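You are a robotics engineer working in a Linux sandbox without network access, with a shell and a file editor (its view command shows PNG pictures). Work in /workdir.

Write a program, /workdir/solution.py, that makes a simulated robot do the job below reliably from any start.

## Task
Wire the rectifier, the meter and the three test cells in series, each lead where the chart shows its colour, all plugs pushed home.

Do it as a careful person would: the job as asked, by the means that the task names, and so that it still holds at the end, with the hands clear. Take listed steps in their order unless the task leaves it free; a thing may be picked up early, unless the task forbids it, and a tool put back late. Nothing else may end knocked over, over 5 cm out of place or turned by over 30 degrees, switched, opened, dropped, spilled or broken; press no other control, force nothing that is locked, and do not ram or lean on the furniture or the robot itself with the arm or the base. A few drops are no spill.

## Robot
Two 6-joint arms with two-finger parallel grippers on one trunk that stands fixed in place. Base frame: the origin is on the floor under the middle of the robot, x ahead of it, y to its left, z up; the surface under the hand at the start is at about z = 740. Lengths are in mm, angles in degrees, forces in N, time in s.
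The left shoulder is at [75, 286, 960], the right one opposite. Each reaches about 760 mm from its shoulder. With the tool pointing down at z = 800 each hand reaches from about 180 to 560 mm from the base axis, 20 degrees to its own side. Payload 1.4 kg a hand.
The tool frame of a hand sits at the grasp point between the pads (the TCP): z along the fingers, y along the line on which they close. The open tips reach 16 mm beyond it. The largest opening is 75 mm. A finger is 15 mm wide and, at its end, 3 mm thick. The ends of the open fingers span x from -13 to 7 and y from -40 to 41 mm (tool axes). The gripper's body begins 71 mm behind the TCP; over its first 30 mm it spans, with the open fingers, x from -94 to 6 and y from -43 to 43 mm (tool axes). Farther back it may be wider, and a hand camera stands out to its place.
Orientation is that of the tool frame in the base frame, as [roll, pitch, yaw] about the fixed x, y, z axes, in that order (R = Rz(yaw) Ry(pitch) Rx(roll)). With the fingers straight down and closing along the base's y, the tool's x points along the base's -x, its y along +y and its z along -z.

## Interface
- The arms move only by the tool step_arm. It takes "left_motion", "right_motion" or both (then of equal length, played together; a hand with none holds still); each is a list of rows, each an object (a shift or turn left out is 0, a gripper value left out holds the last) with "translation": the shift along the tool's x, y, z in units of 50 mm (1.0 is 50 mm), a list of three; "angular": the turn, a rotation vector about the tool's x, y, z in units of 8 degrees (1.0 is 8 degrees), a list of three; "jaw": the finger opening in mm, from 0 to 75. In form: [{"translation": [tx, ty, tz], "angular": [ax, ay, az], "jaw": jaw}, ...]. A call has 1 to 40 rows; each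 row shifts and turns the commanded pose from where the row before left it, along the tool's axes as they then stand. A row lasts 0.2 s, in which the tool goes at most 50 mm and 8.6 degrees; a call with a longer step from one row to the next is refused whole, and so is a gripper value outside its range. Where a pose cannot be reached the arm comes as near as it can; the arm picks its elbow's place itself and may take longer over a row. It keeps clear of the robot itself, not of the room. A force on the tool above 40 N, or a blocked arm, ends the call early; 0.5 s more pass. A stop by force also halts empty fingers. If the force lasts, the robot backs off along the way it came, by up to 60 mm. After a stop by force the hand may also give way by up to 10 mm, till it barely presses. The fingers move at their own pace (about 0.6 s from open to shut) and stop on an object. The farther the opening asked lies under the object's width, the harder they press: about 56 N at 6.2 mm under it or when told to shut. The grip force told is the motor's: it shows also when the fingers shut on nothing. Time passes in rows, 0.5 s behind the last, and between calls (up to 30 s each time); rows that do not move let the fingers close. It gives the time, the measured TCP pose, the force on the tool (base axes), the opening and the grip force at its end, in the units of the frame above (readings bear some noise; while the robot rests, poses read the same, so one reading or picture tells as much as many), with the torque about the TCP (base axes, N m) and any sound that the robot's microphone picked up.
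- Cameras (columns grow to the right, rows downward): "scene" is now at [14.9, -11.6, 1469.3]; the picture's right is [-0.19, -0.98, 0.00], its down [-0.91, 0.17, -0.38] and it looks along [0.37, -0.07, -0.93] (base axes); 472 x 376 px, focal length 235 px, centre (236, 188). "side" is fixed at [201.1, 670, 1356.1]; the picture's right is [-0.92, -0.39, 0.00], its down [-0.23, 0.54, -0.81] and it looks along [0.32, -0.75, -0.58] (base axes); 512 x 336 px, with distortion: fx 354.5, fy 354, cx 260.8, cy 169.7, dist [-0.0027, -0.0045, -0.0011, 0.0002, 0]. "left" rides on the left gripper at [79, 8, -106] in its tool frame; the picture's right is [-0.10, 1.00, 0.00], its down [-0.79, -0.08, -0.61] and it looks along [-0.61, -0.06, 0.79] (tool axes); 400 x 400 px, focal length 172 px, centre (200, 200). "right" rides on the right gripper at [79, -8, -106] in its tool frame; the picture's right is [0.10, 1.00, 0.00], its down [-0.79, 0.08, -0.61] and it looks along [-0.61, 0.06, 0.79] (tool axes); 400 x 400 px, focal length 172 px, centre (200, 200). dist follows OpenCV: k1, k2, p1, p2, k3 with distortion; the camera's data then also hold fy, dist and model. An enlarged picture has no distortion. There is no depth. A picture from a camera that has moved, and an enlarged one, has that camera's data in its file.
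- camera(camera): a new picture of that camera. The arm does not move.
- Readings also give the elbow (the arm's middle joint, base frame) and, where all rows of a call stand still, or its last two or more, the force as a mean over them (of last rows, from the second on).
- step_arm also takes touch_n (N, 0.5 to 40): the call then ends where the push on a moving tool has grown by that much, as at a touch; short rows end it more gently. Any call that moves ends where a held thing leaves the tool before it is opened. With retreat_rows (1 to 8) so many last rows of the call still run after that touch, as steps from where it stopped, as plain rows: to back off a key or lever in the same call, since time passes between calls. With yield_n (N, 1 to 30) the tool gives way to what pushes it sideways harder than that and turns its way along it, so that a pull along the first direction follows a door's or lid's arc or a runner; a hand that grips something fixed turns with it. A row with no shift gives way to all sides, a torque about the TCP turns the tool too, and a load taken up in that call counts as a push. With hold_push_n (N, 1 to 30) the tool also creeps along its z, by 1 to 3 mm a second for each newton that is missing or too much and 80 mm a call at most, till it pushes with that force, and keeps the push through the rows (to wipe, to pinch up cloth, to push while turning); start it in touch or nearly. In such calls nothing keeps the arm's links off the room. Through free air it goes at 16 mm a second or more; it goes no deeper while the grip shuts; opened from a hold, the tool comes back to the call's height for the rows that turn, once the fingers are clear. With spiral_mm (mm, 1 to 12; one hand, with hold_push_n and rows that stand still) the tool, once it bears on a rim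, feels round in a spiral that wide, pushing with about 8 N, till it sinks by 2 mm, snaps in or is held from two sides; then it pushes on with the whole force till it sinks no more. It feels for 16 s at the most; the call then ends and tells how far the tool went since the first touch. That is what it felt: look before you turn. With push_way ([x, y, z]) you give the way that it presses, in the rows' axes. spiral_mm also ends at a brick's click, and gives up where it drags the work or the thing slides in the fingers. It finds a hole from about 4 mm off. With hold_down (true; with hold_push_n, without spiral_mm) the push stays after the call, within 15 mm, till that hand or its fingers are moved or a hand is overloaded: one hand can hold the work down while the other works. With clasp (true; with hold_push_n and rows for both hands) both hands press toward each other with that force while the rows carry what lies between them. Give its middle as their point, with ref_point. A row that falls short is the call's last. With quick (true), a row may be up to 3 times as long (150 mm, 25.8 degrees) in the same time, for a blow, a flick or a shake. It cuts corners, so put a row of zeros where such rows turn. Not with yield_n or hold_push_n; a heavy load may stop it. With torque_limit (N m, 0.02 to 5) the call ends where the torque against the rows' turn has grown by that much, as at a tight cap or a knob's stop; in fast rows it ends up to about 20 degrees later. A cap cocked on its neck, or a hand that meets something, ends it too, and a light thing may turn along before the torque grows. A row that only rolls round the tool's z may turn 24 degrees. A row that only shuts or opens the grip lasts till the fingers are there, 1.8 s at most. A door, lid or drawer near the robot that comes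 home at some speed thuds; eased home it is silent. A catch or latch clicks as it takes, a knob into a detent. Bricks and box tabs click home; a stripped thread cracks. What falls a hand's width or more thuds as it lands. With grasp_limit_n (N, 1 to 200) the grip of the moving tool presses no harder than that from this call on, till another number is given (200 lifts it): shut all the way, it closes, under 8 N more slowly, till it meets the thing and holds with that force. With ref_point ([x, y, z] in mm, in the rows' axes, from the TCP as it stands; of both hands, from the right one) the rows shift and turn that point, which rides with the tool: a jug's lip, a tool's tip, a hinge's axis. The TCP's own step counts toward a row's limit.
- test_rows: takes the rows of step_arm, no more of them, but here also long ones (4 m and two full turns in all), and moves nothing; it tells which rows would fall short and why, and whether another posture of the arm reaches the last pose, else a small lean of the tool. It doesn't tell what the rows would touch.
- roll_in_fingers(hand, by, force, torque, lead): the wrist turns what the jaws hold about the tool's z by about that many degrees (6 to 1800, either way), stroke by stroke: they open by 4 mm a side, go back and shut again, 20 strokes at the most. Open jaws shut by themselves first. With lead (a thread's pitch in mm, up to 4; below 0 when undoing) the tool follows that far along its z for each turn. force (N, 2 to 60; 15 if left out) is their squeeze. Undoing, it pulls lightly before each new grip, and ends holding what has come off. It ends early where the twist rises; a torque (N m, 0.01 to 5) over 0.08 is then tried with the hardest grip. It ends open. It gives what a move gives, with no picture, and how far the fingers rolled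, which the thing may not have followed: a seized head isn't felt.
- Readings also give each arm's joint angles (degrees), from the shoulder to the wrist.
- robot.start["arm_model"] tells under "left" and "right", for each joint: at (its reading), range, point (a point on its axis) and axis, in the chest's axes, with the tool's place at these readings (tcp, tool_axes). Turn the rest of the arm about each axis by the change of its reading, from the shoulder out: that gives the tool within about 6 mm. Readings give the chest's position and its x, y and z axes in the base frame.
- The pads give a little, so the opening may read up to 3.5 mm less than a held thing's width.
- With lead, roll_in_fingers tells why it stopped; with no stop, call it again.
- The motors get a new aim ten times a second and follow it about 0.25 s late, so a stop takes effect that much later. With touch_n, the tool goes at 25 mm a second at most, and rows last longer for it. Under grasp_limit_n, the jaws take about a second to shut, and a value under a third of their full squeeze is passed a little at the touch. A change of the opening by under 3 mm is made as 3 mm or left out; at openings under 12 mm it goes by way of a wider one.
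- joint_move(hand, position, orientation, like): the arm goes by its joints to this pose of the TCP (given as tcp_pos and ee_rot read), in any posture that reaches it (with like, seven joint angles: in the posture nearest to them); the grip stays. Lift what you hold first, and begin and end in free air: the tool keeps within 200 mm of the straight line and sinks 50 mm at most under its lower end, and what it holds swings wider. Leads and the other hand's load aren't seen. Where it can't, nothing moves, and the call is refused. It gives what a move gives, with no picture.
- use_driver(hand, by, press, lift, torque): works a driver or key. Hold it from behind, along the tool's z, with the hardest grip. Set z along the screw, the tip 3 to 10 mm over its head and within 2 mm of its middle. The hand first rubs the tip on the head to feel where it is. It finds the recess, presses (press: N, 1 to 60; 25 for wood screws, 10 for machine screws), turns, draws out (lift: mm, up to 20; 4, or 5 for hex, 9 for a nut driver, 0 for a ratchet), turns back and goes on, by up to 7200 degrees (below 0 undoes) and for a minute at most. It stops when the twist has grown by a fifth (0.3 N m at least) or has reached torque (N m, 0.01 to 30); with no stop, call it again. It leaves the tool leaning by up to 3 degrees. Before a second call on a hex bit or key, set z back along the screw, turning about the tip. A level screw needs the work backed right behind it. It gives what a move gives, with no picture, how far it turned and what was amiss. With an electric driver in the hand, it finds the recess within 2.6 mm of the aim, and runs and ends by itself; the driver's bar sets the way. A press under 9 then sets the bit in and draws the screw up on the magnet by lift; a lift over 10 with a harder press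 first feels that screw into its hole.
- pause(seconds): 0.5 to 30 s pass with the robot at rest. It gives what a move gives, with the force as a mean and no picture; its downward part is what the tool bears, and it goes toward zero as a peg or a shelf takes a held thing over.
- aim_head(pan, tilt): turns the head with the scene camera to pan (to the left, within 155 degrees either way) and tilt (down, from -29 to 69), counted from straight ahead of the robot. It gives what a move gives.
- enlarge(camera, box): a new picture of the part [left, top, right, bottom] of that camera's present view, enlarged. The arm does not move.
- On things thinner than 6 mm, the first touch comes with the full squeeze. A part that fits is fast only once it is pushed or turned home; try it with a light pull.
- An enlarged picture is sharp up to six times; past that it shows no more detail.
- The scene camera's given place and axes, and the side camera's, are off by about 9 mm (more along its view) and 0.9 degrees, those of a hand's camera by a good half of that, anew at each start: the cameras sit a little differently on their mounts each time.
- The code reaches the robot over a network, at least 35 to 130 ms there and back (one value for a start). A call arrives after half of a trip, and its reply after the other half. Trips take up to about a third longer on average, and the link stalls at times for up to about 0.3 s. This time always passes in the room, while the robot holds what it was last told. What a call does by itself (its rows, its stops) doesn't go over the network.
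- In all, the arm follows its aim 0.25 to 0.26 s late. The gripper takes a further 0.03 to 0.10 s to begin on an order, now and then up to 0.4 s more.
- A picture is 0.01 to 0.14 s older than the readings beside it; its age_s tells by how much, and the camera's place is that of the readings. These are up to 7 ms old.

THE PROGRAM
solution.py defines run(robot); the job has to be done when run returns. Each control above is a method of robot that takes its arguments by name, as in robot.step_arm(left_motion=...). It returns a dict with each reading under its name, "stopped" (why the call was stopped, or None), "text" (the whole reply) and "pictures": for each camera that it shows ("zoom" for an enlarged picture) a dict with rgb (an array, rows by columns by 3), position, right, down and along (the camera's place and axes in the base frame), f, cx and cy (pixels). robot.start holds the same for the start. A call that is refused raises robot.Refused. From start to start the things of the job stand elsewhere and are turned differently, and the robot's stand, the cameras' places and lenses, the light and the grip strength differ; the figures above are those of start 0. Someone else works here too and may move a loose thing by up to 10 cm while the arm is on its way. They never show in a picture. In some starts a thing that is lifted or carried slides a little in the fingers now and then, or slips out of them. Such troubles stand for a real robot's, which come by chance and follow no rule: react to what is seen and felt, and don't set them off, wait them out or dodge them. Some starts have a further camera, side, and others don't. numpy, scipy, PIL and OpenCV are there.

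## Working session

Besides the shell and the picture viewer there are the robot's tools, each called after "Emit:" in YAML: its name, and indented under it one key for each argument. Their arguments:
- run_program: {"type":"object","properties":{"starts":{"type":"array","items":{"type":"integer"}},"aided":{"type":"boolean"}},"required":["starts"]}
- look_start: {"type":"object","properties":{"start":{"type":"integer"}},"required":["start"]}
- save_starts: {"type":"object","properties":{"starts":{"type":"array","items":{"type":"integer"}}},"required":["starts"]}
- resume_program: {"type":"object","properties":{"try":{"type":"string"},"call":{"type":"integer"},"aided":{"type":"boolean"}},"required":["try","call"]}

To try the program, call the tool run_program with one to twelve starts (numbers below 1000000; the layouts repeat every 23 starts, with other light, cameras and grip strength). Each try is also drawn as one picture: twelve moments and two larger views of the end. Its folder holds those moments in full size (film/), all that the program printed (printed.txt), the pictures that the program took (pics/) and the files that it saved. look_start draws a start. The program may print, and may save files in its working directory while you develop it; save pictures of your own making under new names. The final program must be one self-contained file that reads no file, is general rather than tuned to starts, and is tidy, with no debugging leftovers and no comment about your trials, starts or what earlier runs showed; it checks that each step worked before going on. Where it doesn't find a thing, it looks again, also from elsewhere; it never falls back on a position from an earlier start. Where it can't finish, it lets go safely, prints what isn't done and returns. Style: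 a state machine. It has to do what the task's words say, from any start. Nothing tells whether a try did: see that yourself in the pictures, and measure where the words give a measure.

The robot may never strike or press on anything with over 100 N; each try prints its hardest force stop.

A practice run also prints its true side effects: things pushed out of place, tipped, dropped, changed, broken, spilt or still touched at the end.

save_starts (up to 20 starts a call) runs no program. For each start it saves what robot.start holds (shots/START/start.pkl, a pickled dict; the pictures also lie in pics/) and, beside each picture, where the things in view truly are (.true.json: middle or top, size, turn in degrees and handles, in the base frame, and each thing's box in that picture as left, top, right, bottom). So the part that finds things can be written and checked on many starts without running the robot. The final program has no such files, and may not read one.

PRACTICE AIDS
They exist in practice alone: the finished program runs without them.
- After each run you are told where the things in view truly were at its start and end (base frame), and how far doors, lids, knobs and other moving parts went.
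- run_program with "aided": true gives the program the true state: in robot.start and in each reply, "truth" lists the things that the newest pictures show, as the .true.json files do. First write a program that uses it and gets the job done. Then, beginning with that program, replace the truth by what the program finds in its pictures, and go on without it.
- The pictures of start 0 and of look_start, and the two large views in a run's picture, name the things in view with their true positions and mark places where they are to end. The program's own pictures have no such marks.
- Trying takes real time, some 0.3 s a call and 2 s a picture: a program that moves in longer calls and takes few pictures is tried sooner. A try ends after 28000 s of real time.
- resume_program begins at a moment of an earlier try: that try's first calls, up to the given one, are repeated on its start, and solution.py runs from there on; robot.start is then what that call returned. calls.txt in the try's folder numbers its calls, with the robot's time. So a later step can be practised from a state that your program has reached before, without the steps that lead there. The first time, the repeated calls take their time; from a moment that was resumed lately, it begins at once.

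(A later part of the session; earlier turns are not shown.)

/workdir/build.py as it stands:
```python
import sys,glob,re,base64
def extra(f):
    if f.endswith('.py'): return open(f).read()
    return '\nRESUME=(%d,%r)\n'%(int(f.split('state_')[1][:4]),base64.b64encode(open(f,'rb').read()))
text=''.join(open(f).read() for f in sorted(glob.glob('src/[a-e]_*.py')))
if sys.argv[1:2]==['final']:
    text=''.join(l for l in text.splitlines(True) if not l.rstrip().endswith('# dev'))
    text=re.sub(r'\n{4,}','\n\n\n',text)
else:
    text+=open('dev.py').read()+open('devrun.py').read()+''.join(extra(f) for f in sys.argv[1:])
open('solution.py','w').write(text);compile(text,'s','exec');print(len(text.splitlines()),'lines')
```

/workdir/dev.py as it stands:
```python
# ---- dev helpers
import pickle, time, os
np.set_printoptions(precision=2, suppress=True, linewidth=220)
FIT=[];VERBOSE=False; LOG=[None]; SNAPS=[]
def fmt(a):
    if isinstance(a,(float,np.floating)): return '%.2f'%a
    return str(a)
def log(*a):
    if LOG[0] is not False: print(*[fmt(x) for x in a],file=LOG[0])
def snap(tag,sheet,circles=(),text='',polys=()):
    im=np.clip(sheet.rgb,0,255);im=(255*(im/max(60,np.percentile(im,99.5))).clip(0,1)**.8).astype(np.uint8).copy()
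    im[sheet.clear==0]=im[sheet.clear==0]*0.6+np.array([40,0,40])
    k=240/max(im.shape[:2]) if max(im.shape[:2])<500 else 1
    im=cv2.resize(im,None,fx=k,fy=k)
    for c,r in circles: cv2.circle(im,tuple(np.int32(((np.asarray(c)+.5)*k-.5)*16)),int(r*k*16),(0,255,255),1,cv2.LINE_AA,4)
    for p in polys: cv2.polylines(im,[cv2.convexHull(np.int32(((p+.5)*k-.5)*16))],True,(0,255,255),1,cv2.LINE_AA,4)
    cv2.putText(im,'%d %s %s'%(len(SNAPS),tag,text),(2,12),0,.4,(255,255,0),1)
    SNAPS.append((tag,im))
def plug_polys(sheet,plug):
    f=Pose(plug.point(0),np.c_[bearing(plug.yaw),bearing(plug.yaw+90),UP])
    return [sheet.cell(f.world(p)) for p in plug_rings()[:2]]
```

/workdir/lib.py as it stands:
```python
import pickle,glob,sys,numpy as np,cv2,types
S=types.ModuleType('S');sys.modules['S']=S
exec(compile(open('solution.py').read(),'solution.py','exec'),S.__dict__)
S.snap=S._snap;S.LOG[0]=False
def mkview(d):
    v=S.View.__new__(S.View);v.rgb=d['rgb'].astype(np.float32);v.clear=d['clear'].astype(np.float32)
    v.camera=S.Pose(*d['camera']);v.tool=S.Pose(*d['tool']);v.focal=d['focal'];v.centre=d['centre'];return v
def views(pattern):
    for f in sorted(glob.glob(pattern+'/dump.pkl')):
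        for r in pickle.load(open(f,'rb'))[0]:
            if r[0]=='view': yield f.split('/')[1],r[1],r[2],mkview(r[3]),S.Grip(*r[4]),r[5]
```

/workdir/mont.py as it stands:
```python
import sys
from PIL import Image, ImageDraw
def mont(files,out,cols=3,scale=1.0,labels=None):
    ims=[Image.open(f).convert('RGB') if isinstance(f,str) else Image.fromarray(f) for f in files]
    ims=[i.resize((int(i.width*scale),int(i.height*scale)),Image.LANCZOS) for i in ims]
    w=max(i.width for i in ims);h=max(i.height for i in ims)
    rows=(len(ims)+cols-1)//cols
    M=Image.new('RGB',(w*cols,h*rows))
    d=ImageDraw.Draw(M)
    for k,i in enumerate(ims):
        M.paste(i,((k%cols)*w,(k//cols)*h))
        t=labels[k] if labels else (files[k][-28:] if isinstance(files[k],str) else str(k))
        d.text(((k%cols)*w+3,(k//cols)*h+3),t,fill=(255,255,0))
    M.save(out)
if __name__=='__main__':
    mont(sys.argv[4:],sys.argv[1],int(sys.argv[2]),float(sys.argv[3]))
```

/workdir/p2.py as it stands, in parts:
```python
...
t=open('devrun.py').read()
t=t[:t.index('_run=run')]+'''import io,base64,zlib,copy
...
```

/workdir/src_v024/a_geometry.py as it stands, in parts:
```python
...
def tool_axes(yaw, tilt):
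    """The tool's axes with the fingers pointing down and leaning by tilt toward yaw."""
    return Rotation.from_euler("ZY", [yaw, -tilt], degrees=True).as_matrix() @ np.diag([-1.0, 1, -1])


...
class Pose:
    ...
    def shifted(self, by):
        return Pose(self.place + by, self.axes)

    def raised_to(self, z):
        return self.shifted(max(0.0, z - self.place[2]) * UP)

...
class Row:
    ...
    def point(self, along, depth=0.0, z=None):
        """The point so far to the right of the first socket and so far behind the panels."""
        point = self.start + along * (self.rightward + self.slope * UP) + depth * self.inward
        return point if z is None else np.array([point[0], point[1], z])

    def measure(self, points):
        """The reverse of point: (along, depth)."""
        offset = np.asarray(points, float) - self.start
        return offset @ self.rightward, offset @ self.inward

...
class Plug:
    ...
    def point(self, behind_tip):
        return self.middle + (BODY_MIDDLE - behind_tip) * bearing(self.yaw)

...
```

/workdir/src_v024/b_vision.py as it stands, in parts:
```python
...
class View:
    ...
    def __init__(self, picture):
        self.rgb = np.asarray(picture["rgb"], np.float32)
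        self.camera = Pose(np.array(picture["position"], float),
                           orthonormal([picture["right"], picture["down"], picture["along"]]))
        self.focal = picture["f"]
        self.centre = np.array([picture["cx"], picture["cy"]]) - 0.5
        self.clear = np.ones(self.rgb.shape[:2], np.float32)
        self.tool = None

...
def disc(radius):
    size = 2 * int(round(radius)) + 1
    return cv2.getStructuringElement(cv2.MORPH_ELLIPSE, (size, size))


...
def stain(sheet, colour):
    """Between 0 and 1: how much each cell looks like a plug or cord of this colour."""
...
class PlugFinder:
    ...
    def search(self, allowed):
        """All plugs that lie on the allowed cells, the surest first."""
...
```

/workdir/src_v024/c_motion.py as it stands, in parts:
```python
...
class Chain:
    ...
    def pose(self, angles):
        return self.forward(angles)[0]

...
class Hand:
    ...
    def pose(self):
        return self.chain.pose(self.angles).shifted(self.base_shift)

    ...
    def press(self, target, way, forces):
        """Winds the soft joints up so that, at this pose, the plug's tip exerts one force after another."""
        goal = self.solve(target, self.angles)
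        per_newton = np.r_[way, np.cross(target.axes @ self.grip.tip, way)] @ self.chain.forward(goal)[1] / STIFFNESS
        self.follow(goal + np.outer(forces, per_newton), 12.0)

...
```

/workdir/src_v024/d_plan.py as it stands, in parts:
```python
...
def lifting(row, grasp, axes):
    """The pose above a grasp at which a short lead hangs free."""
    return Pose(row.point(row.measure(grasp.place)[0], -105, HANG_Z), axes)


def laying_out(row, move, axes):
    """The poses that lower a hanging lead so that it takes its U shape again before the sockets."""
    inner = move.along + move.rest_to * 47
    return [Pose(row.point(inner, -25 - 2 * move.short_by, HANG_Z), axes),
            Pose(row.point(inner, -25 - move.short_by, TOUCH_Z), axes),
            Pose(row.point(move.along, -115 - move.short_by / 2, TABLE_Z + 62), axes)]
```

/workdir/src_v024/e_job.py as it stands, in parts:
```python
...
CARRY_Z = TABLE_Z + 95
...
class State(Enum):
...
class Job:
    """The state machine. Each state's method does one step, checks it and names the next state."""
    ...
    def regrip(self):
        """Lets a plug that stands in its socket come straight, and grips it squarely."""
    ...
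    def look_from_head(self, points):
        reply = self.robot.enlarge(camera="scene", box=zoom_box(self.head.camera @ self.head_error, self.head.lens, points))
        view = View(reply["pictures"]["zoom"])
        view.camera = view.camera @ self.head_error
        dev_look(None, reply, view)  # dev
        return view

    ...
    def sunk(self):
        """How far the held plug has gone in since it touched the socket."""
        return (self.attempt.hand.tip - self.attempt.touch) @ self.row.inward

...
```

View /workdir/v/a.png

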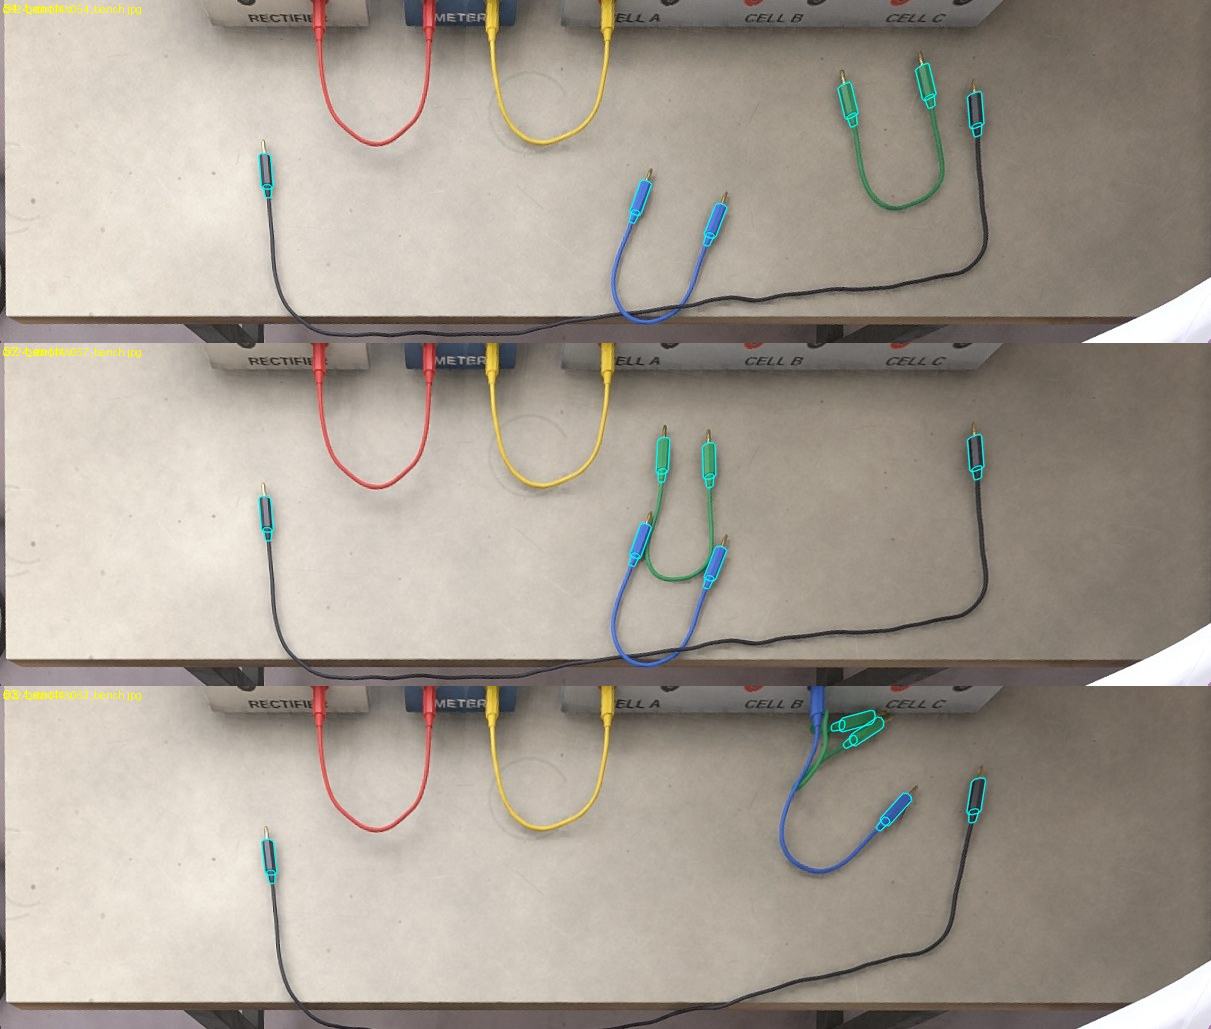

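```bash
cd /workdir && grep -n -E "^plan|== (LINE_UP|PUSH|LET|REGR|SURV)|seat 5|push|probe|!!|approach" runs/024_start40/log.txt | cut -c1-110 | grep -A12 -- "-> 405" | head -30; n=$(grep -n "TROUBLE" runs/024_start47/log.txt | head -1 | cut -d: -f1); sed -n "$((n-45)),$((n+1))p" runs/024_start47/log.txt | grep -v "  move" | cut -c1-200
```

```text
235:plan right green [416. -95.] 36 -> 405.00 5 rest 0 0 cost 6.02 tilt 38.00 skew 0 jaw 30.00
248:== LINE_UP call 241 real 772 sim 379 snap 46
258: approach [ 3.96 -0.25 -1.31]
259: probe [ 7.73 -0.46  0.19] 10.30
260:== PUSH_HOME call 248 real 796 sim 390 snap 48
261:  !! right ['heard: snap'] None
262: push 21.00 [11.44  0.12  0.37] 10.30 True
263:== LET_GO call 250 real 813 sim 399 snap 48
266:== SURVEY call 253 real 818 sim 402 snap 48
270: seat 5 0.86 -0.14 16.41
275:plan right blue [ 664. -104.] 2 -> 545.00 7 rest 1 0 cost 0.45 tilt 38.00 skew 0 jaw 30.00
296:== LINE_UP call 275 real 882 sim 440 snap 52
313: approach [ 0.6   0.61 -1.19]
== PICK call 187 real 606 sim 265 snap 33
 refind shift [-2.27 -1.67  0.  ] yaw 0.00 score 0.84 | true-est [ 2.3  1.4 -3.8] dyaw 0 tilt 90 estpitch 0
 refind shift [-1.11  0.86  0.  ] yaw 0.00 score 0.83 | true-est [ 3.4  0.5 -3.8] dyaw 0 tilt 90 estpitch 0
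 touch 5 above target [-0.31 -0.17  4.51] floor 743.86
 grip Grip(colour='blue', tip=array([-24.73,  -0.  ,  35.14]), tilt=np.float64(38.66228633936755)) 9.80
== CARRY call 196 real 621 sim 284 snap 35
== LAY_DOWN call 199 real 650 sim 296 snap 35
== SURVEY call 204 real 664 sim 304 snap 35
 seat 0 0.71 1.00 17.28
 seat 9 0.86 -1.25 16.32
bench unseen set() standing [] ('red', [301, -96], -28, 0.82) ('red', [231, -57], -27, 0.78) ('yellow', [157, -83], -20, 0.81) ('yellow', [82, -54], -20, 0.8) ('green', [637, -135], 32, 0.8) ('green',
== PLAN call 208 real 680 sim 307 snap 36
  test right [ 319.88 -333.88  745.45] right hand would fall short: row 3 (row 3: the arm would meet the robot's body; short by 8.0 mm and 0.0 degrees; another posture of the arm reaches the last pose
plan right green [ 637. -135.] 32 -> 485.00 6 rest -1 0 cost 0.23 tilt 38.00 skew 0 jaw 30.00
== PICK call 212 real 688 sim 307 snap 36
 refind shift [-0.    0.42  0.  ] yaw 1.50 score 0.37 | true-est [ 1.2 -1.2 -3.4] dyaw -2 tilt 90 estpitch 0
 refind shift [-0.98 -0.37  0.  ] yaw -1.50 score 0.34 | true-est [ 1.7 -0.3 -3.4] dyaw -0 tilt 90 estpitch 0
 touch 5 above target [ 1.53 -0.14  6.04] floor 744.90
 grip Grip(colour='green', tip=array([-20.46,   0.  ,  32.84]), tilt=np.float64(39.0144517047034)) 9.80
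== CARRY call 220 real 708 sim 323 snap 38
== LINE_UP call 223 real 744 sim 335 snap 38
  grip fit [-4.   -0.35  1.4  12.3 ] 0.60
 fit_grip [-4.76 -0.35  8.43] tilt 39.01 26.71 score 0.60 | true-est [ 6.4 -0.2 -4.2] dyaw -0 tilt 109 estpitch 12
TROUBLE LINE_UP the green plug sits badly in the fingers
== RECOVER call 226 real 752 sim 338 snap 38
```

```bash
cd /workdir && cat > t27.py <<'E'
import re,glob,sys,numpy as np
L=[];n={}
for d in sorted(sum([glob.glob('runs/'+a+'*') for a in sys.argv[1:]],[])):
    if '022_start27' in d: continue
    fs=sorted(glob.glob(d+'/s*_plug.jpg'));k=0
    for l in open(d+'/log.txt'):
        if l.startswith(' refind'):
            s=float(re.search(r'score (\S+)',l).group(1))
            if s<.62: L.append((s,fs[k]))
            k+=1;n[d]=k
print(sum(n.values()),len(L));print(*['%.2f %s'%(s,f[5:]) for s,f in sorted(L)],sep=', ')
open('v/low.txt','w').write(' '.join(f for s,f in sorted(L)[:16]))
E
python3 t27.py 022 024; python3 mont.py v/a.png 8 0.8 $(cat v/low.txt)
```

```text
553 5
0.34 024_start47/s037_plug.jpg, 0.37 024_start47/s036_plug.jpg, 0.44 024_start47/s020_plug.jpg, 0.48 024_start47/s021_plug.jpg, 0.61 024_start40/s045_plug.jpg
```

View /workdir/v/a.png

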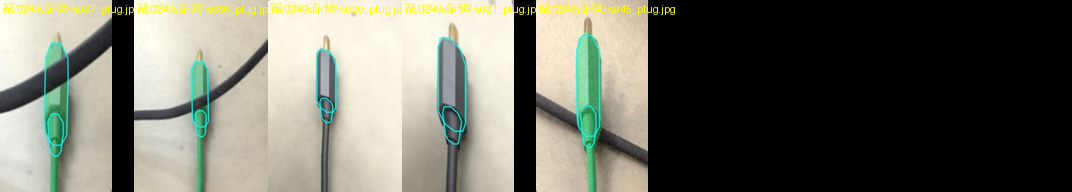

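```bash
cd /workdir && cat > x_b.py <<'E'

def _let(self):
    hand, inward = self.attempt.hand, self.row.inward
    def T(tag):
        r=self.robot.camera(camera='scene')
        log(' T',tag,hand.tip-self.attempt.touch,[t for t in r['truth'] if t['name']=='green plug'])
    T('snap')
    for k in range(2):
        hand.press(hand.pose.shifted(2*inward), inward, np.r_[np.linspace(8, 21, 4), [21] * 3, np.linspace(21, 0, 6)]);T('again')
    return State.DONE
Job.let_go=_let
E
python3 build.py runs/024_start40/state_0241_LINE_UP.pkl x_b.py
```

```text
1621 lines
```

Emit:
resume_program:
  try: "024_start40"
  call: 241
  aided: true

```text
start 40: the program ran to its end; ended at 420 s after 18 calls; force stops 0; side effects: tc green lead a is still touched; picture: runs/025_start40/film.png
truly, at the start (base frame, mm): red lead middle [380.0, -56.0, 743.0]; red plug middle [467.0, -35.0, 746.0], turned -103.0 degrees; red plug middle [449.0, -113.0, 746.0], turned -103.0 degrees; yellow lead middle [334.0, 97.0, 744.0]; yellow plug middle [400.0, 156.0, 746.0], turned -74.0 degrees; yellow plug middle [423.0, 82.0, 746.0], turned -75.0 degrees; green lead middle [395.0, -355.0, 743.0]; green plug middle [484.0, -347.0, 746.0], turned -111.0 degrees; green plug middle [455.0, -421.0, 746.0], turned -111.0 degrees; blue lead middle [345.0, -186.0, 743.0]; blue plug middle [432.0, -166.0, 746.0], turned -105.0 degrees; blue plug middle [413.0, -244.0, 746.0], turned -103.0 degrees; black lead middle [322.0, -162.0, 743.0]; black plug middle [465.0, -526.0, 746.0], turned -91.0 degrees; black plug middle [482.0, 189.0, 746.0], turned -91.0 degrees
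truly, at the end (base frame, mm): red lead middle [453.0, 62.0, 770.0]; red plug middle [530.0, 115.0, 780.0], turned -90.0 degrees; red plug middle [530.0, 10.0, 780.0], turned -90.0 degrees; yellow lead middle [371.0, 268.0, 748.0]; yellow plug middle [449.0, 322.0, 746.0], turned -87.0 degrees; yellow plug middle [448.0, 207.0, 747.0], turned -101.0 degrees; green lead middle [450.0, -262.0, 772.0]; green plug middle [528.0, -220.0, 781.0], turned -89.0 degrees; green plug middle [530.0, -300.0, 780.0], turned -90.0 degrees; blue lead middle [364.0, -521.0, 743.0]; blue plug middle [442.0, -479.0, 746.0], turned -88.0 degrees; blue plug middle [447.0, -558.0, 746.0], turned -88.0 degrees; black lead middle [401.0, -24.0, 745.0]; black plug middle [310.0, -414.0, 746.0], turned -68.0 degrees; black plug middle [369.0, 222.0, 746.0], turned 139.0 degrees
```

```bash
cd /workdir && grep -E "^ T|push|probe|!!" runs/025_start40/log.txt | cut -c1-330; grep -E "^(plan|bench)" runs/024_start40/log.txt | sed 's/np.float32//g' | cut -c1-330 | sed -E "s/unseen set\(\) standing \[\] //" | head -32; f=$(ls runs/024_start40/*bench* | sed -n '1,6p'); python3 mont.py v/a.png 2 0.6 $f
```

```text
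 probe [ 8.43 -0.16  0.89] 10.40
  !! right ['heard: snap'] None
 push 21.00 [12.09  0.29  0.64] 10.30 True
 T snap [12.09  0.29  0.64] [{'name': 'green plug', 'centre': [528.0, -220.0, 781.0], 'size': [11.0, 11.0, 56.0], 'yaw': -89.0, 'tilt': 89, 'foot_top_z': [772.0, 789.0]}, {'name': 'green plug', 'centre': [530.0, -300.0, 780.0], 'size': [11.0, 11.0, 56.0], 'yaw': -90.0, 'tilt': 90, 'foot_top_z': [774.0, 786.0]}]
 T again [11.84  0.05  0.45] [{'name': 'green plug', 'centre': [528.0, -220.0, 781.0], 'size': [11.0, 11.0, 56.0], 'yaw': -89.0, 'tilt': 88, 'foot_top_z': [772.0, 789.0]}, {'name': 'green plug', 'centre': [530.0, -300.0, 780.0], 'size': [11.0, 11.0, 56.0], 'yaw': -90.0, 'tilt': 90, 'foot_top_z': [774.0, 786.0]}]
 T again [11.73  0.15  0.59] [{'name': 'green plug', 'centre': [528.0, -220.0, 781.0], 'size': [11.0, 11.0, 56.0], 'yaw': -89.0, 'tilt': 88, 'foot_top_z': [772.0, 790.0]}, {'name': 'green plug', 'centre': [530.0, -300.0, 780.0], 'size': [11.0, 11.0, 56.0], 'yaw': -90.0, 'tilt': 90, 'foot_top_z': [774.0, 786.0]}]
bench ('red', [297, -96], -14, 0.84) ('red', [219, -78], -14, 0.84) ('yellow', [104, -122], 15, 0.83) ('yellow', [29, -145], 16, 0.83) ('green', [605, -90], -21, 0.8) ('green', [531, -61], -21, 0.79) ('blue', [351, -113], -15, 0.82) ('blue', [428, -132], -14, 0.82) ('black', [710, -80], 0, 0.88) ('black'
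plan left yellow [  29. -145.] 16 -> -140.00 None rest 1 0.00 cost 4.30 tilt 38.00 skew 0 jaw 30.00
bench ('red', [219, -78], -12, 0.84) ('red', [297, -96], -12, 0.84) ('yellow', [-140, -93], -4, 0.8) ('yellow', [-27, -98], -21, 0.8) ('green', [531, -61], -24, 0.81) ('green', [605, -91], -27, 0.8) ('blue', [350, -113], -15, 0.82) ('blue', [428, -132], -14, 0.79) ('black', [610, -131], -87, 0.87) ('blac
plan left red [219. -78.] -12 -> 70.00 1 rest 1 0 cost 3.47 tilt 38.00 skew 0 jaw 30.00
bench ('red', [166, -78], -28, 0.84) ('yellow', [-139, -95], 0, 0.82) ('yellow', [-26, -99], -16, 0.79) ('green', [530, -60], -33, 0.81) ('green', [599, -91], -38, 0.8) ('blue', [429, -132], -14, 0.82) ('blue', [350, -113], -15, 0.82) ('black', [562, -153], -90, 0.81) ('black', [-66, -163], -120, 0.66)
plan left red [166. -78.] -28 -> 175.00 2 rest 0 0 cost 2.33 tilt 38.00 skew 0 jaw 30.00
bench ('yellow', [-139, -95], 0, 0.82) ('yellow', [-26, -100], -16, 0.79) ('green', [599, -91], -38, 0.81) ('green', [530, -60], -33, 0.81) ('blue', [350, -113], -15, 0.82) ('blue', [429, -132], -14, 0.82) ('black', [563, -153], -90, 0.83) ('black', [-66, -163], -120, (0.64))
plan right blue [ 429. -132.] -14 -> 742.00 None rest -1 0.00 cost 1.11 tilt 38.00 skew 0 jaw 30.00
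bench ('yellow', [-138, -96], 2, 0.82) ('yellow', [-23, -97], -14, 0.8) ('green', [599, -91], -34, 0.8) ('green', [530, -60], -34, 0.75) ('blue', [744, -98], 2, 0.8) ('blue', [664, -104], 2, 0.8) ('black', [612, -214], -154, 0.85) ('black', [-138, -164], 14, 0.76)
plan right green [599. -91.] -34 -> 485.00 6 rest -1 0 cost 0.00 tilt 38.00 skew 0 jaw 30.00
bench ('yellow', [-138, -96], 2, 0.82) ('yellow', [-23, -97], -15, 0.8) ('green', [416, -95], 36, 0.8) ('blue', [664, -104], 2, 0.8) ('blue', [743, -98], 3, 0.79) ('black', [598, -229], -159, 0.84) ('black', [-138, -165], 15, 0.77)
plan right green [416. -95.] 36 -> 405.00 5 rest 0 0 cost 6.02 tilt 38.00 skew 0 jaw 30.00
bench ('yellow', [-138, -96], 2, 0.82) ('yellow', [-23, -96], -14, 0.81) ('blue', [743, -98], 3, 0.8) ('blue', [664, -104], 2, 0.79) ('black', [598, -229], -159, 0.84) ('black', [-135, -174], -165, 0.68)
plan right blue [ 664. -104.] 2 -> 545.00 7 rest 1 0 cost 0.45 tilt 38.00 skew 0 jaw 30.00
bench ('yellow', [-138, -96], 2, 0.81) ('yellow', [-23, -96], -14, 0.81) ('blue', [639, -73], -16, 0.8) ('black', [598, -230], -160, 0.84) ('black', [-135, -174], -166, 0.68)
plan right blue [639. -73.] -16 -> 625.00 8 rest 0 0 cost 0.00 tilt 38.00 skew 0 jaw 30.00
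bench ('yellow', [-138, -96], 2, 0.82) ('yellow', [-23, -96], -14, 0.81) ('black', [598, -230], -160, 0.84) ('black', [-135, -174], -165, 0.69)
plan left yellow [-23. -96.] -14 -> 227.02 None rest -1 0 cost 28.99 tilt 42.00 skew 0 jaw 30.00
bench ('yellow', [231, -100], 2, 0.81) ('yellow', [153, -86], -16, 0.8) ('black', [598, -230], -160, 0.85) ('black', [0, -149], -112, (0.79))
plan right yellow [ 231. -100.] 2 -> 345.00 4 rest -1 0 cost 1.02 tilt 38.00 skew 0 jaw 30.00
bench ('yellow', [274, -97], -8, 0.78) ('black', [598, -230], -160, 0.84) ('black', [0, -149], -111, (0.79))
plan right yellow [274. -97.] -8 -> 235.00 3 rest 0 0 cost 1.48 tilt 38.00 skew 0 jaw 30.00
bench ('black', [598, -230], -160, 0.84) ('black', [1, -149], -111, 0.82)
plan left black [   1. -149.] -111 -> 0.00 0 rest 0 0 cost 0.00 tilt 38.00 skew 0 jaw 30.00
plan right black [ 598. -230.] -160 -> 685.00 None rest 0 0 cost 21.85 tilt 20.00 skew 40 jaw 30.00
bench ('black', [700, -74], -51, 0.9)
plan right black [700. -74.] -51 -> 685.00 9 rest 0 0 cost 0.00 tilt 38.00 skew 0 jaw 30.00
bench unseen set() standing []
```

View /workdir/v/a.png

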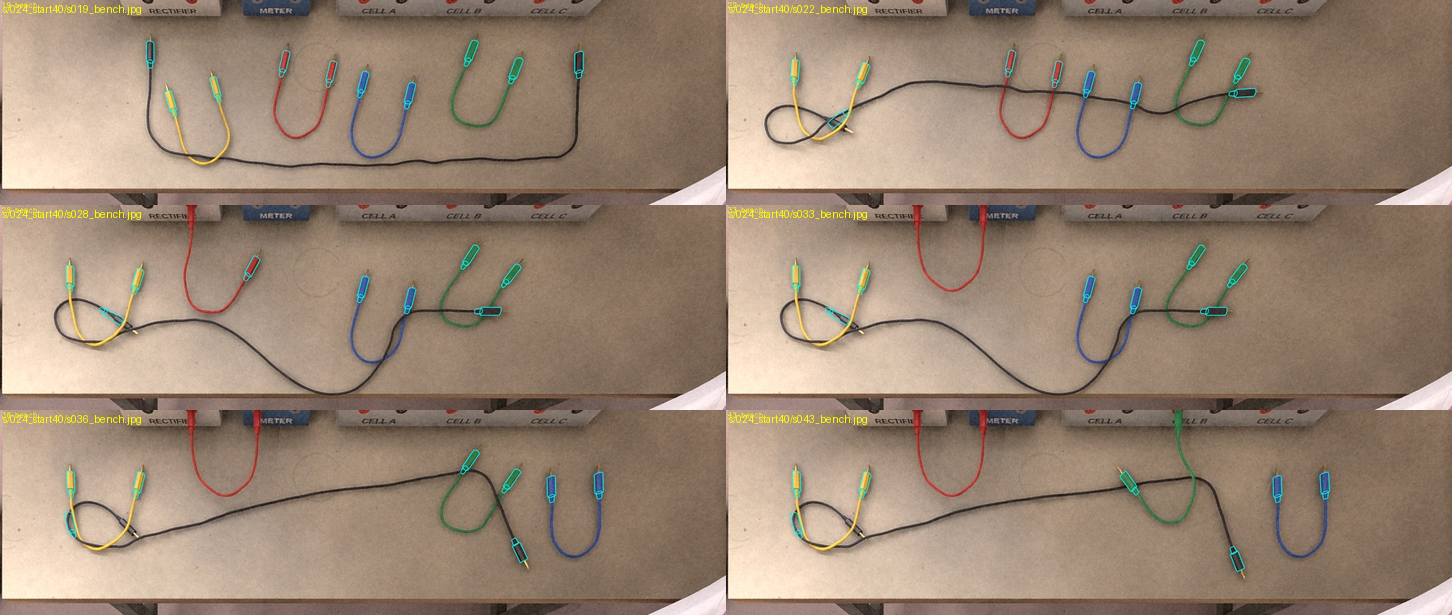

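```bash
cd /workdir && ls runs/024_start40/state_* | head -4 | tr '\n' ' '; cat > x_c.py <<'E'

def shot(job,tag,along):
    v=job.look_from_head([job.row.point(a,d,z) for a in (along-170,along+190) for d,z in((-300,740),(-60,960))])
    im=np.clip(v.rgb*1.3,0,255).astype(np.uint8);cv2.imwrite('x%02d_%s.jpg'%(len(FIT2),tag),im[...,::-1]);FIT2.append(0)
FIT2=[]
def _carry(self):
    move = self.current = self.moves[0];hand=move.hand
    axes = tool_axes(self.row.yaw, hand.grip.tilt)
    a=self.row.measure(hand.tip)[0]
    shot(self,'0',a)
    lifted = hand.pose.raised_to(CARRY_Z);top=lifting(self.row, lifted, axes)
    hand.move(lifted);shot(self,'l',a)
    for k in (.25,.5,.75,1):
        hand.move(Pose(lifted.place+k*(top.place-lifted.place),top.axes));shot(self,str(k),a)
    hanging, *lowering = laying_out(self.row, move, axes)
    hand.move(hanging);shot(self,'h',a-100)
    hand.move(lowering[0]);shot(self,'h2',a-100)
    return State.DONE
Job.carry=_carry
E
python3 build.py $(ls runs/024_start40/state_*CARRY.pkl | head -1) x_c.py
```

```text
runs/024_start40/state_0074_SURVEY.pkl runs/024_start40/state_0079_PICK.pkl runs/024_start40/state_0087_CARRY.pkl runs/024_start40/state_0094_SURVEY.pkl 1629 lines
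```

Emit:
resume_program:
  try: "024_start40"
  call: 87

```text
start 40: the program ran to its end; ended at 116 s after 15 calls; force stops 0; side effects: tc yellow lead a is still touched; picture: runs/026_start40/film.png
truly, at the start (base frame, mm): red lead middle [380.0, -56.0, 743.0]; red plug middle [467.0, -35.0, 746.0], turned -103.0 degrees; red plug middle [449.0, -113.0, 746.0], turned -103.0 degrees; yellow lead middle [334.0, 97.0, 744.0]; yellow plug middle [400.0, 156.0, 746.0], turned -74.0 degrees; yellow plug middle [423.0, 82.0, 746.0], turned -75.0 degrees; green lead middle [395.0, -355.0, 743.0]; green plug middle [484.0, -347.0, 746.0], turned -111.0 degrees; green plug middle [455.0, -421.0, 746.0], turned -111.0 degrees; blue lead middle [345.0, -186.0, 743.0]; blue plug middle [432.0, -166.0, 746.0], turned -105.0 degrees; blue plug middle [413.0, -244.0, 746.0], turned -103.0 degrees; black lead middle [322.0, -162.0, 743.0]; black plug middle [465.0, -526.0, 746.0], turned -91.0 degrees; black plug middle [482.0, 189.0, 746.0], turned -91.0 degrees
truly, at the end (base frame, mm): red lead middle [380.0, -56.0, 743.0]; red plug middle [467.0, -35.0, 746.0], turned -103.0 degrees; red plug middle [449.0, -113.0, 746.0], turned -103.0 degrees; yellow lead middle [458.0, 260.0, 892.0]; yellow plug middle [524.0, 276.0, 986.0], turned -90.0 degrees; yellow plug middle [463.0, 194.0, 775.0], turned 119.0 degrees; green lead middle [396.0, -353.0, 743.0]; green plug middle [484.0, -347.0, 746.0], turned -112.0 degrees; green plug middle [455.0, -422.0, 746.0], turned -114.0 degrees; blue lead middle [345.0, -185.0, 743.0]; blue plug middle [432.0, -166.0, 746.0], turned -105.0 degrees; blue plug middle [413.0, -244.0, 746.0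], turned -104.0 degrees; black lead middle [418.0, 31.0, 773.0]; black plug middle [414.0, -432.0, 746.0], turned -170.0 degrees; black plug middle [396.0, 210.0, 746.0], turned -11.0 degrees
```

```bash
cd /workdir && python3 mont.py v/a.png 4 0.8 runs/026_start40/x0*.jpg
```

```text
(no output)
```

View /workdir/v/a.png

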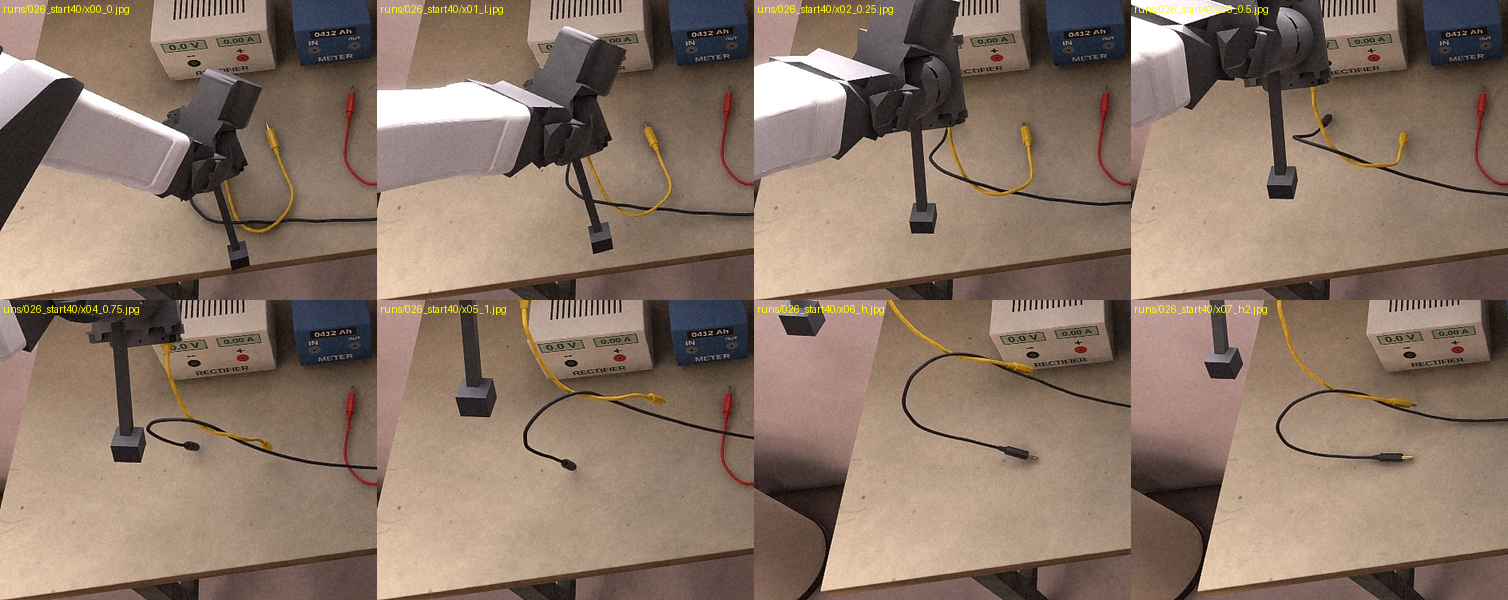

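```bash
cd /workdir && f=""; for s in 41 46 47 49 50; do f="$f $(ls runs/024_start$s/*bench* | sed -n '1p;2p;5p')"; done; python3 mont.py v/a.png 3 0.43 $f
```

```text
(no output)
```

View /workdir/v/a.png

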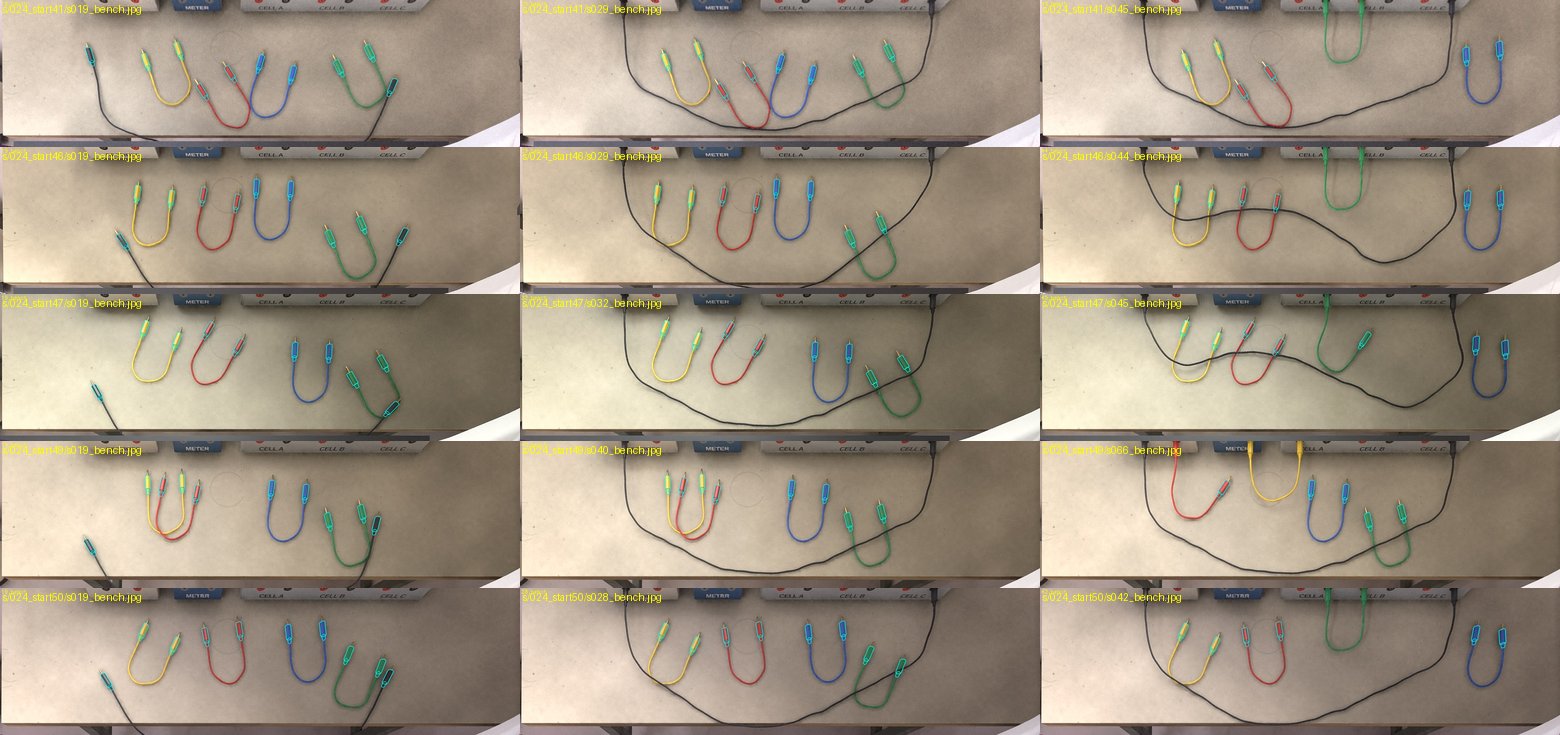

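```bash
cd /workdir && cat > x_b.py <<'E'

def _let(self):
    global STUCK_DEPTH
    hand, inward = self.attempt.hand, self.row.inward
    def T(tag):
        r=self.robot.camera(camera='scene')
        log(' T',tag,[(t['centre'],t['tilt']) for t in r['truth'] if t['name']=='green plug'])
    T('snap')
    STUCK_DEPTH=16
    self.regrip();T('regrip')
    hand.press(hand.pose.shifted(2*inward), inward, np.r_[np.linspace(8, 21, 4), [21] * 3, np.linspace(21, 0, 6)]);T('again')
    seat=hand.pose
    for f in (4,7,10,13,16,19):
        hand.heard_snap=False
        hand.press(seat, inward, (-f/2,-f,-f,-f,-f/2,0));T('pull %d'%f);log(' tip',hand.tip-self.attempt.touch,hand.opening)
        if self.sunk()<3: break
    return State.DONE
Job.let_go=_let
E
python3 build.py runs/024_start40/state_0241_LINE_UP.pkl x_b.py
```

```text
1628 lines
```

Emit:
resume_program:
  try: "024_start40"
  call: 241
  aided: true

```text
start 40: the program ran to its end; ended at 433 s after 30 calls; force stops 0; side effects: tc green lead a is still touched; picture: runs/027_start40/film.png
truly, at the start (base frame, mm): red lead middle [380.0, -56.0, 743.0]; red plug middle [467.0, -35.0, 746.0], turned -103.0 degrees; red plug middle [449.0, -113.0, 746.0], turned -103.0 degrees; yellow lead middle [334.0, 97.0, 744.0]; yellow plug middle [400.0, 156.0, 746.0], turned -74.0 degrees; yellow plug middle [423.0, 82.0, 746.0], turned -75.0 degrees; green lead middle [395.0, -355.0, 743.0]; green plug middle [484.0, -347.0, 746.0], turned -111.0 degrees; green plug middle [455.0, -421.0, 746.0], turned -111.0 degrees; blue lead middle [345.0, -186.0, 743.0]; blue plug middle [432.0, -166.0, 746.0], turned -105.0 degrees; blue plug middle [413.0, -244.0, 746.0], turned -103.0 degrees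; black lead middle [322.0, -162.0, 743.0]; black plug middle [465.0, -526.0, 746.0], turned -91.0 degrees; black plug middle [482.0, 189.0, 746.0], turned -91.0 degrees
truly, at the end (base frame, mm): red lead middle [453.0, 62.0, 770.0]; red plug middle [530.0, 115.0, 780.0], turned -90.0 degrees; red plug middle [530.0, 10.0, 780.0], turned -90.0 degrees; yellow lead middle [371.0, 268.0, 748.0]; yellow plug middle [449.0, 322.0, 746.0], turned -87.0 degrees; yellow plug middle [448.0, 207.0, 747.0], turned -101.0 degrees; green lead middle [444.0, -266.0, 764.0]; green plug middle [514.0, -219.0, 770.0], turned -93.0 degrees; green plug middle [530.0, -300.0, 780.0], turned -90.0 degrees; blue lead middle [364.0, -521.0, 743.0]; blue plug middle [442.0, -479.0, 746.0], turned -88.0 degrees; blue plug middle [447.0, -558.0, 746.0], turned -88.0 degrees; black lead middle [401.0, -24.0, 745.0]; black plug middle [310.0, -414.0, 746.0], turned -68.0 degrees; black plug middle [369.0, 222.0, 746.0], turned 139.0 degrees
```

```bash
cd /workdir && grep -E "^ T|push|probe|!!| tip|TROUB" runs/027_start40/log.txt | cut -c1-200
```

```text
 hole [-0.   -1.26  0.25] tip [-25.52   0.49 -10.14] | true-est [-2.   1.  -0.7] dyaw -2 tilt 94 estpitch 2
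 hole [-0.   -0.95 -0.5 ] tip [-9.92  0.35 -0.16] | true-est [-2.6  1.4 -0. ] dyaw -1 tilt 92 estpitch 0
 hole [ 0.    0.68 -0.12] tip [-9.46 -0.16  0.1 ] | true-est [-3.   0.8  0.2] dyaw -1 tilt 92 estpitch 0
 probe [ 8.33 -0.95  1.06] 10.40
  !! right ['heard: snap'] None
 push 21.00 [12.36 -0.63  1.18] 10.30 True
 T snap [([529.0, -220.0, 781.0], 88), ([530.0, -300.0, 780.0], 90)]
 grip Grip(colour='green', tip=array([-26.41,  -0.  ,  34.14]), tilt=np.float64(37.85756332431823)) 10.40
 T regrip [([529.0, -220.0, 780.0], 90), ([530.0, -300.0, 780.0], 90)]
 T again [([530.0, -220.0, 780.0], 89), ([530.0, -300.0, 780.0], 90)]
 T pull 4 [([530.0, -220.0, 780.0], 89), ([530.0, -300.0, 780.0], 90)]
 tip [14.68  0.77  0.24] 10.30
 T pull 7 [([530.0, -220.0, 780.0], 89), ([530.0, -300.0, 780.0], 90)]
 tip [14.87 -0.08 -0.07] 10.30
 T pull 10 [([529.0, -220.0, 780.0], 89), ([530.0, -300.0, 780.0], 90)]
 tip [14.02  0.73 -0.06] 10.30
  !! right ['heard: pop'] None
 T pull 13 [([514.0, -219.0, 770.0], 94), ([530.0, -300.0, 780.0], 90)]
 tip [ -0.78  -0.02 -12.3 ] 9.90
```

```bash
cd /workdir && f=""; for s in 024_start39 024_start42 024_start43 024_start45 024_start54 022_start28 022_start30 022_start33 022_start35 022_start36 022_start37; do f="$f $(ls runs/$s/*bench* | head -1) $(ls runs/$s/*bench* | tail -2 | head -1)"; done; python3 mont.py v/a.png 4 0.33 $f
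```

```text
(no output)
```

View /workdir/v/a.png

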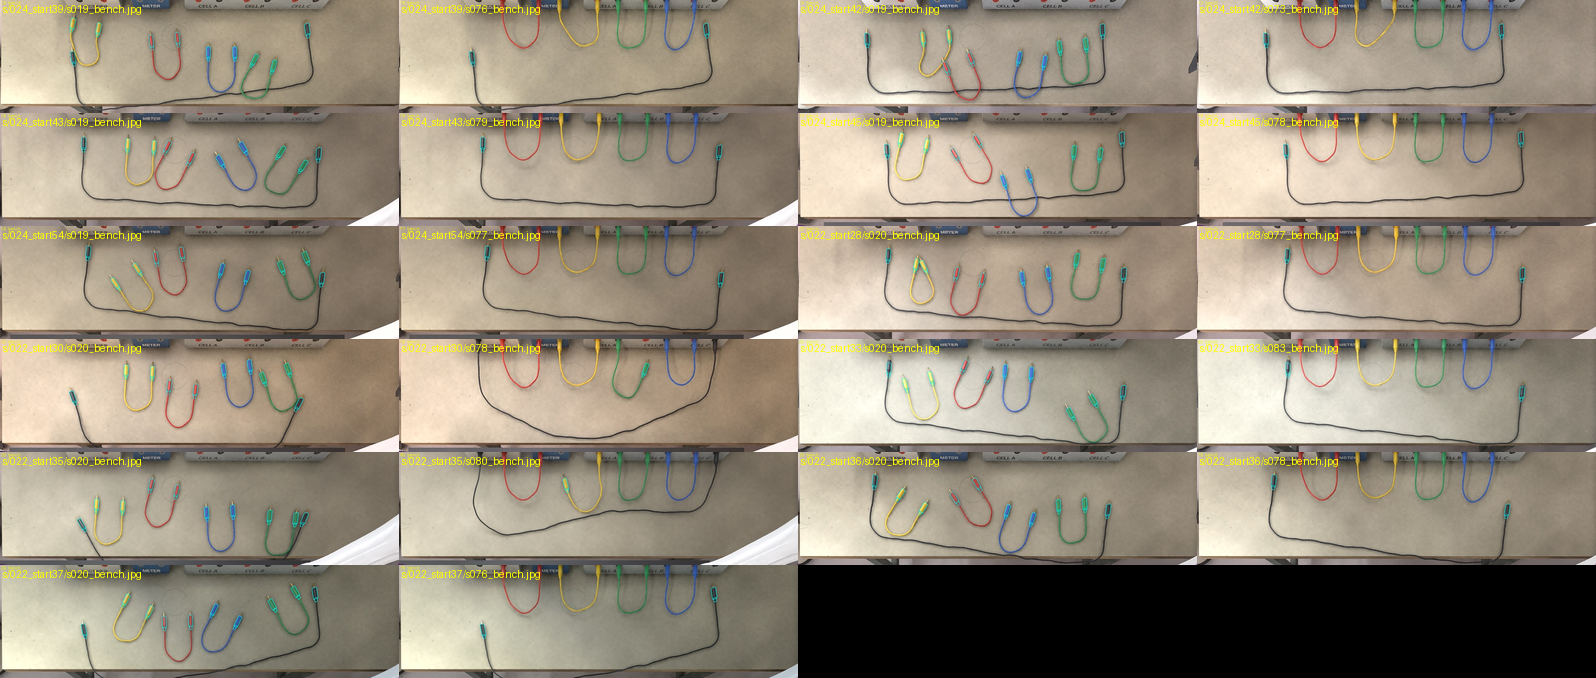

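```bash
cd /workdir && python3 build.py >/dev/null && cat > t28.py <<'E'
from lib import *
class Sh: pass
for d in sorted(glob.glob('runs/02[124]_*')):
    fs=sorted(glob.glob(d+'/s*_bench.jpg'))
    if not fs: continue
    im=cv2.imread(fs[0])[...,::-1].astype(np.float32);s=Sh();s.rgb=(im/255)**1.25*170;s.step=1.;s.clear=np.ones(im.shape[:2],np.float32)
    cy=cv2.dilate((((im[...,1]>im[...,0]+50)&(im[...,2]>im[...,0]+50)&(abs(im[...,1]-im[...,2])<40))).astype(np.uint8),S.disc(4))
    s.clear[:32]=0;s.clear[313:]=0
    C={c:(S.stain(s,c)>.3).astype(np.uint8) for c in S.COLOURS}
    o=[]
    for lo in C:
        g=cv2.morphologyEx(C[lo],cv2.MORPH_CLOSE,S.disc(5))&(1-C[lo])&(1-cy)
        for up in C:
            n=int((g&C[up]).sum())
            if n and up!=lo: o.append('%s>%s %d'%(up,lo,n))
    print(d[5:],*o,sep='  ')
E
python3 t28.py
```

```text
021_start0  green>yellow 4  yellow>green 210  red>black 59
021_start1  yellow>green 165  yellow>black 1  green>black 7
021_start3  red>yellow 9  green>yellow 3  yellow>green 233  red>black 3  green>black 5
021_start9  green>yellow 2  yellow>green 119
022_start25  yellow>green 134  black>green 1  red>black 27  green>black 1
022_start27  black>red 1  green>yellow 2  yellow>green 176  red>black 24
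022_start28  yellow>green 161
022_start29  green>yellow 3  yellow>green 147  red>black 48
022_start30  green>yellow 4  yellow>green 206  red>black 20
022_start33  green>yellow 1  yellow>green 78  red>black 15
022_start34  green>yellow 1  yellow>green 150  red>black 50
022_start35  yellow>green 171  red>black 49  yellow>black 1  green>black 1
022_start36  green>yellow 3  black>yellow 1  yellow>green 161  red>black 54  yellow>black 1
022_start37  green>yellow 1  yellow>green 155  red>black 57
022_start38  yellow>green 49  red>black 57
024_start39  green>yellow 5  yellow>green 125  red>black 7  green>black 110
024_start40  black>yellow 3  yellow>green 136  red>black 31  yellow>black 196
024_start41  green>yellow 1  yellow>green 154  red>black 9
024_start42  green>yellow 4  yellow>green 182  red>black 109  yellow>black 1  blue>black 145
024_start43  green>yellow 5  yellow>green 174  red>black 1
024_start44  green>yellow 3  yellow>green 165  black>blue 2  red>black 48  blue>black 36
024_start45  green>yellow 1  yellow>green 214  black>blue 1  red>black 100  blue>black 81
024_start46  green>yellow 4  yellow>green 211  red>black 7
024_start47  green>yellow 2  yellow>green 195  red>black 62  yellow>black 1  green>black 1
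024_start49  red>yellow 11  green>yellow 4  yellow>green 303  black>green 1  red>black 50  green>black 4
024_start50  yellow>green 158  black>blue 2  red>black 98
024_start54  green>yellow 2  yellow>green 147  red>black 44
```

```bash
cd /workdir && ls runs/024_start44/pics | sed -n '1,3p;60,75p' | tr '\n' ' '; grep -n "enlarge" runs/024_start44/calls.txt | sed -n '20,30p' | cut -c1-150; grep "== SURVEY\|== PLAN" runs/024_start44/log.txt | head -3; cat runs/024_start44/pics/$(ls runs/024_start44/pics | grep json | tail -1)
```

```text
000_left.json 000_left.png 000_right.json 085_zoom.png 088_zoom.json 088_zoom.png 089_zoom.json 089_zoom.png 090_zoom.json 090_zoom.png 091_zoom.json 091_zoom.png 096_zoom.json 096_zoom.png 099_zoom.json 099_zoom.png 116_zoom.json 116_zoom.png 117_zoom.json 57:57 63.3 s enlarge
60:60 65.9 s enlarge
63:63 69.8 s enlarge
66:66 72.5 s enlarge
69:69 76.5 s enlarge
72:72 79.0 s enlarge
74:74 84.1 s enlarge
75:75 84.7 s enlarge
76:76 84.8 s enlarge
77:77 84.9 s enlarge
81:81 96.6 s enlarge
== SURVEY call 74 real 119 sim 84 snap 19
== PLAN call 77 real 146 sim 84 snap 20
== SURVEY call 94 real 189 sim 122 snap 22
{"position": [29.2, -21.4, 1483.7], "right": [-0.274, -0.9617, 0.0], "down": [-0.7977, 0.2273, -0.5585], "along": [0.5371, -0.1531, -0.8295], "f": 224.6, "cx": 236.0, "cy": 188.0, "age_s": 0.024}
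```

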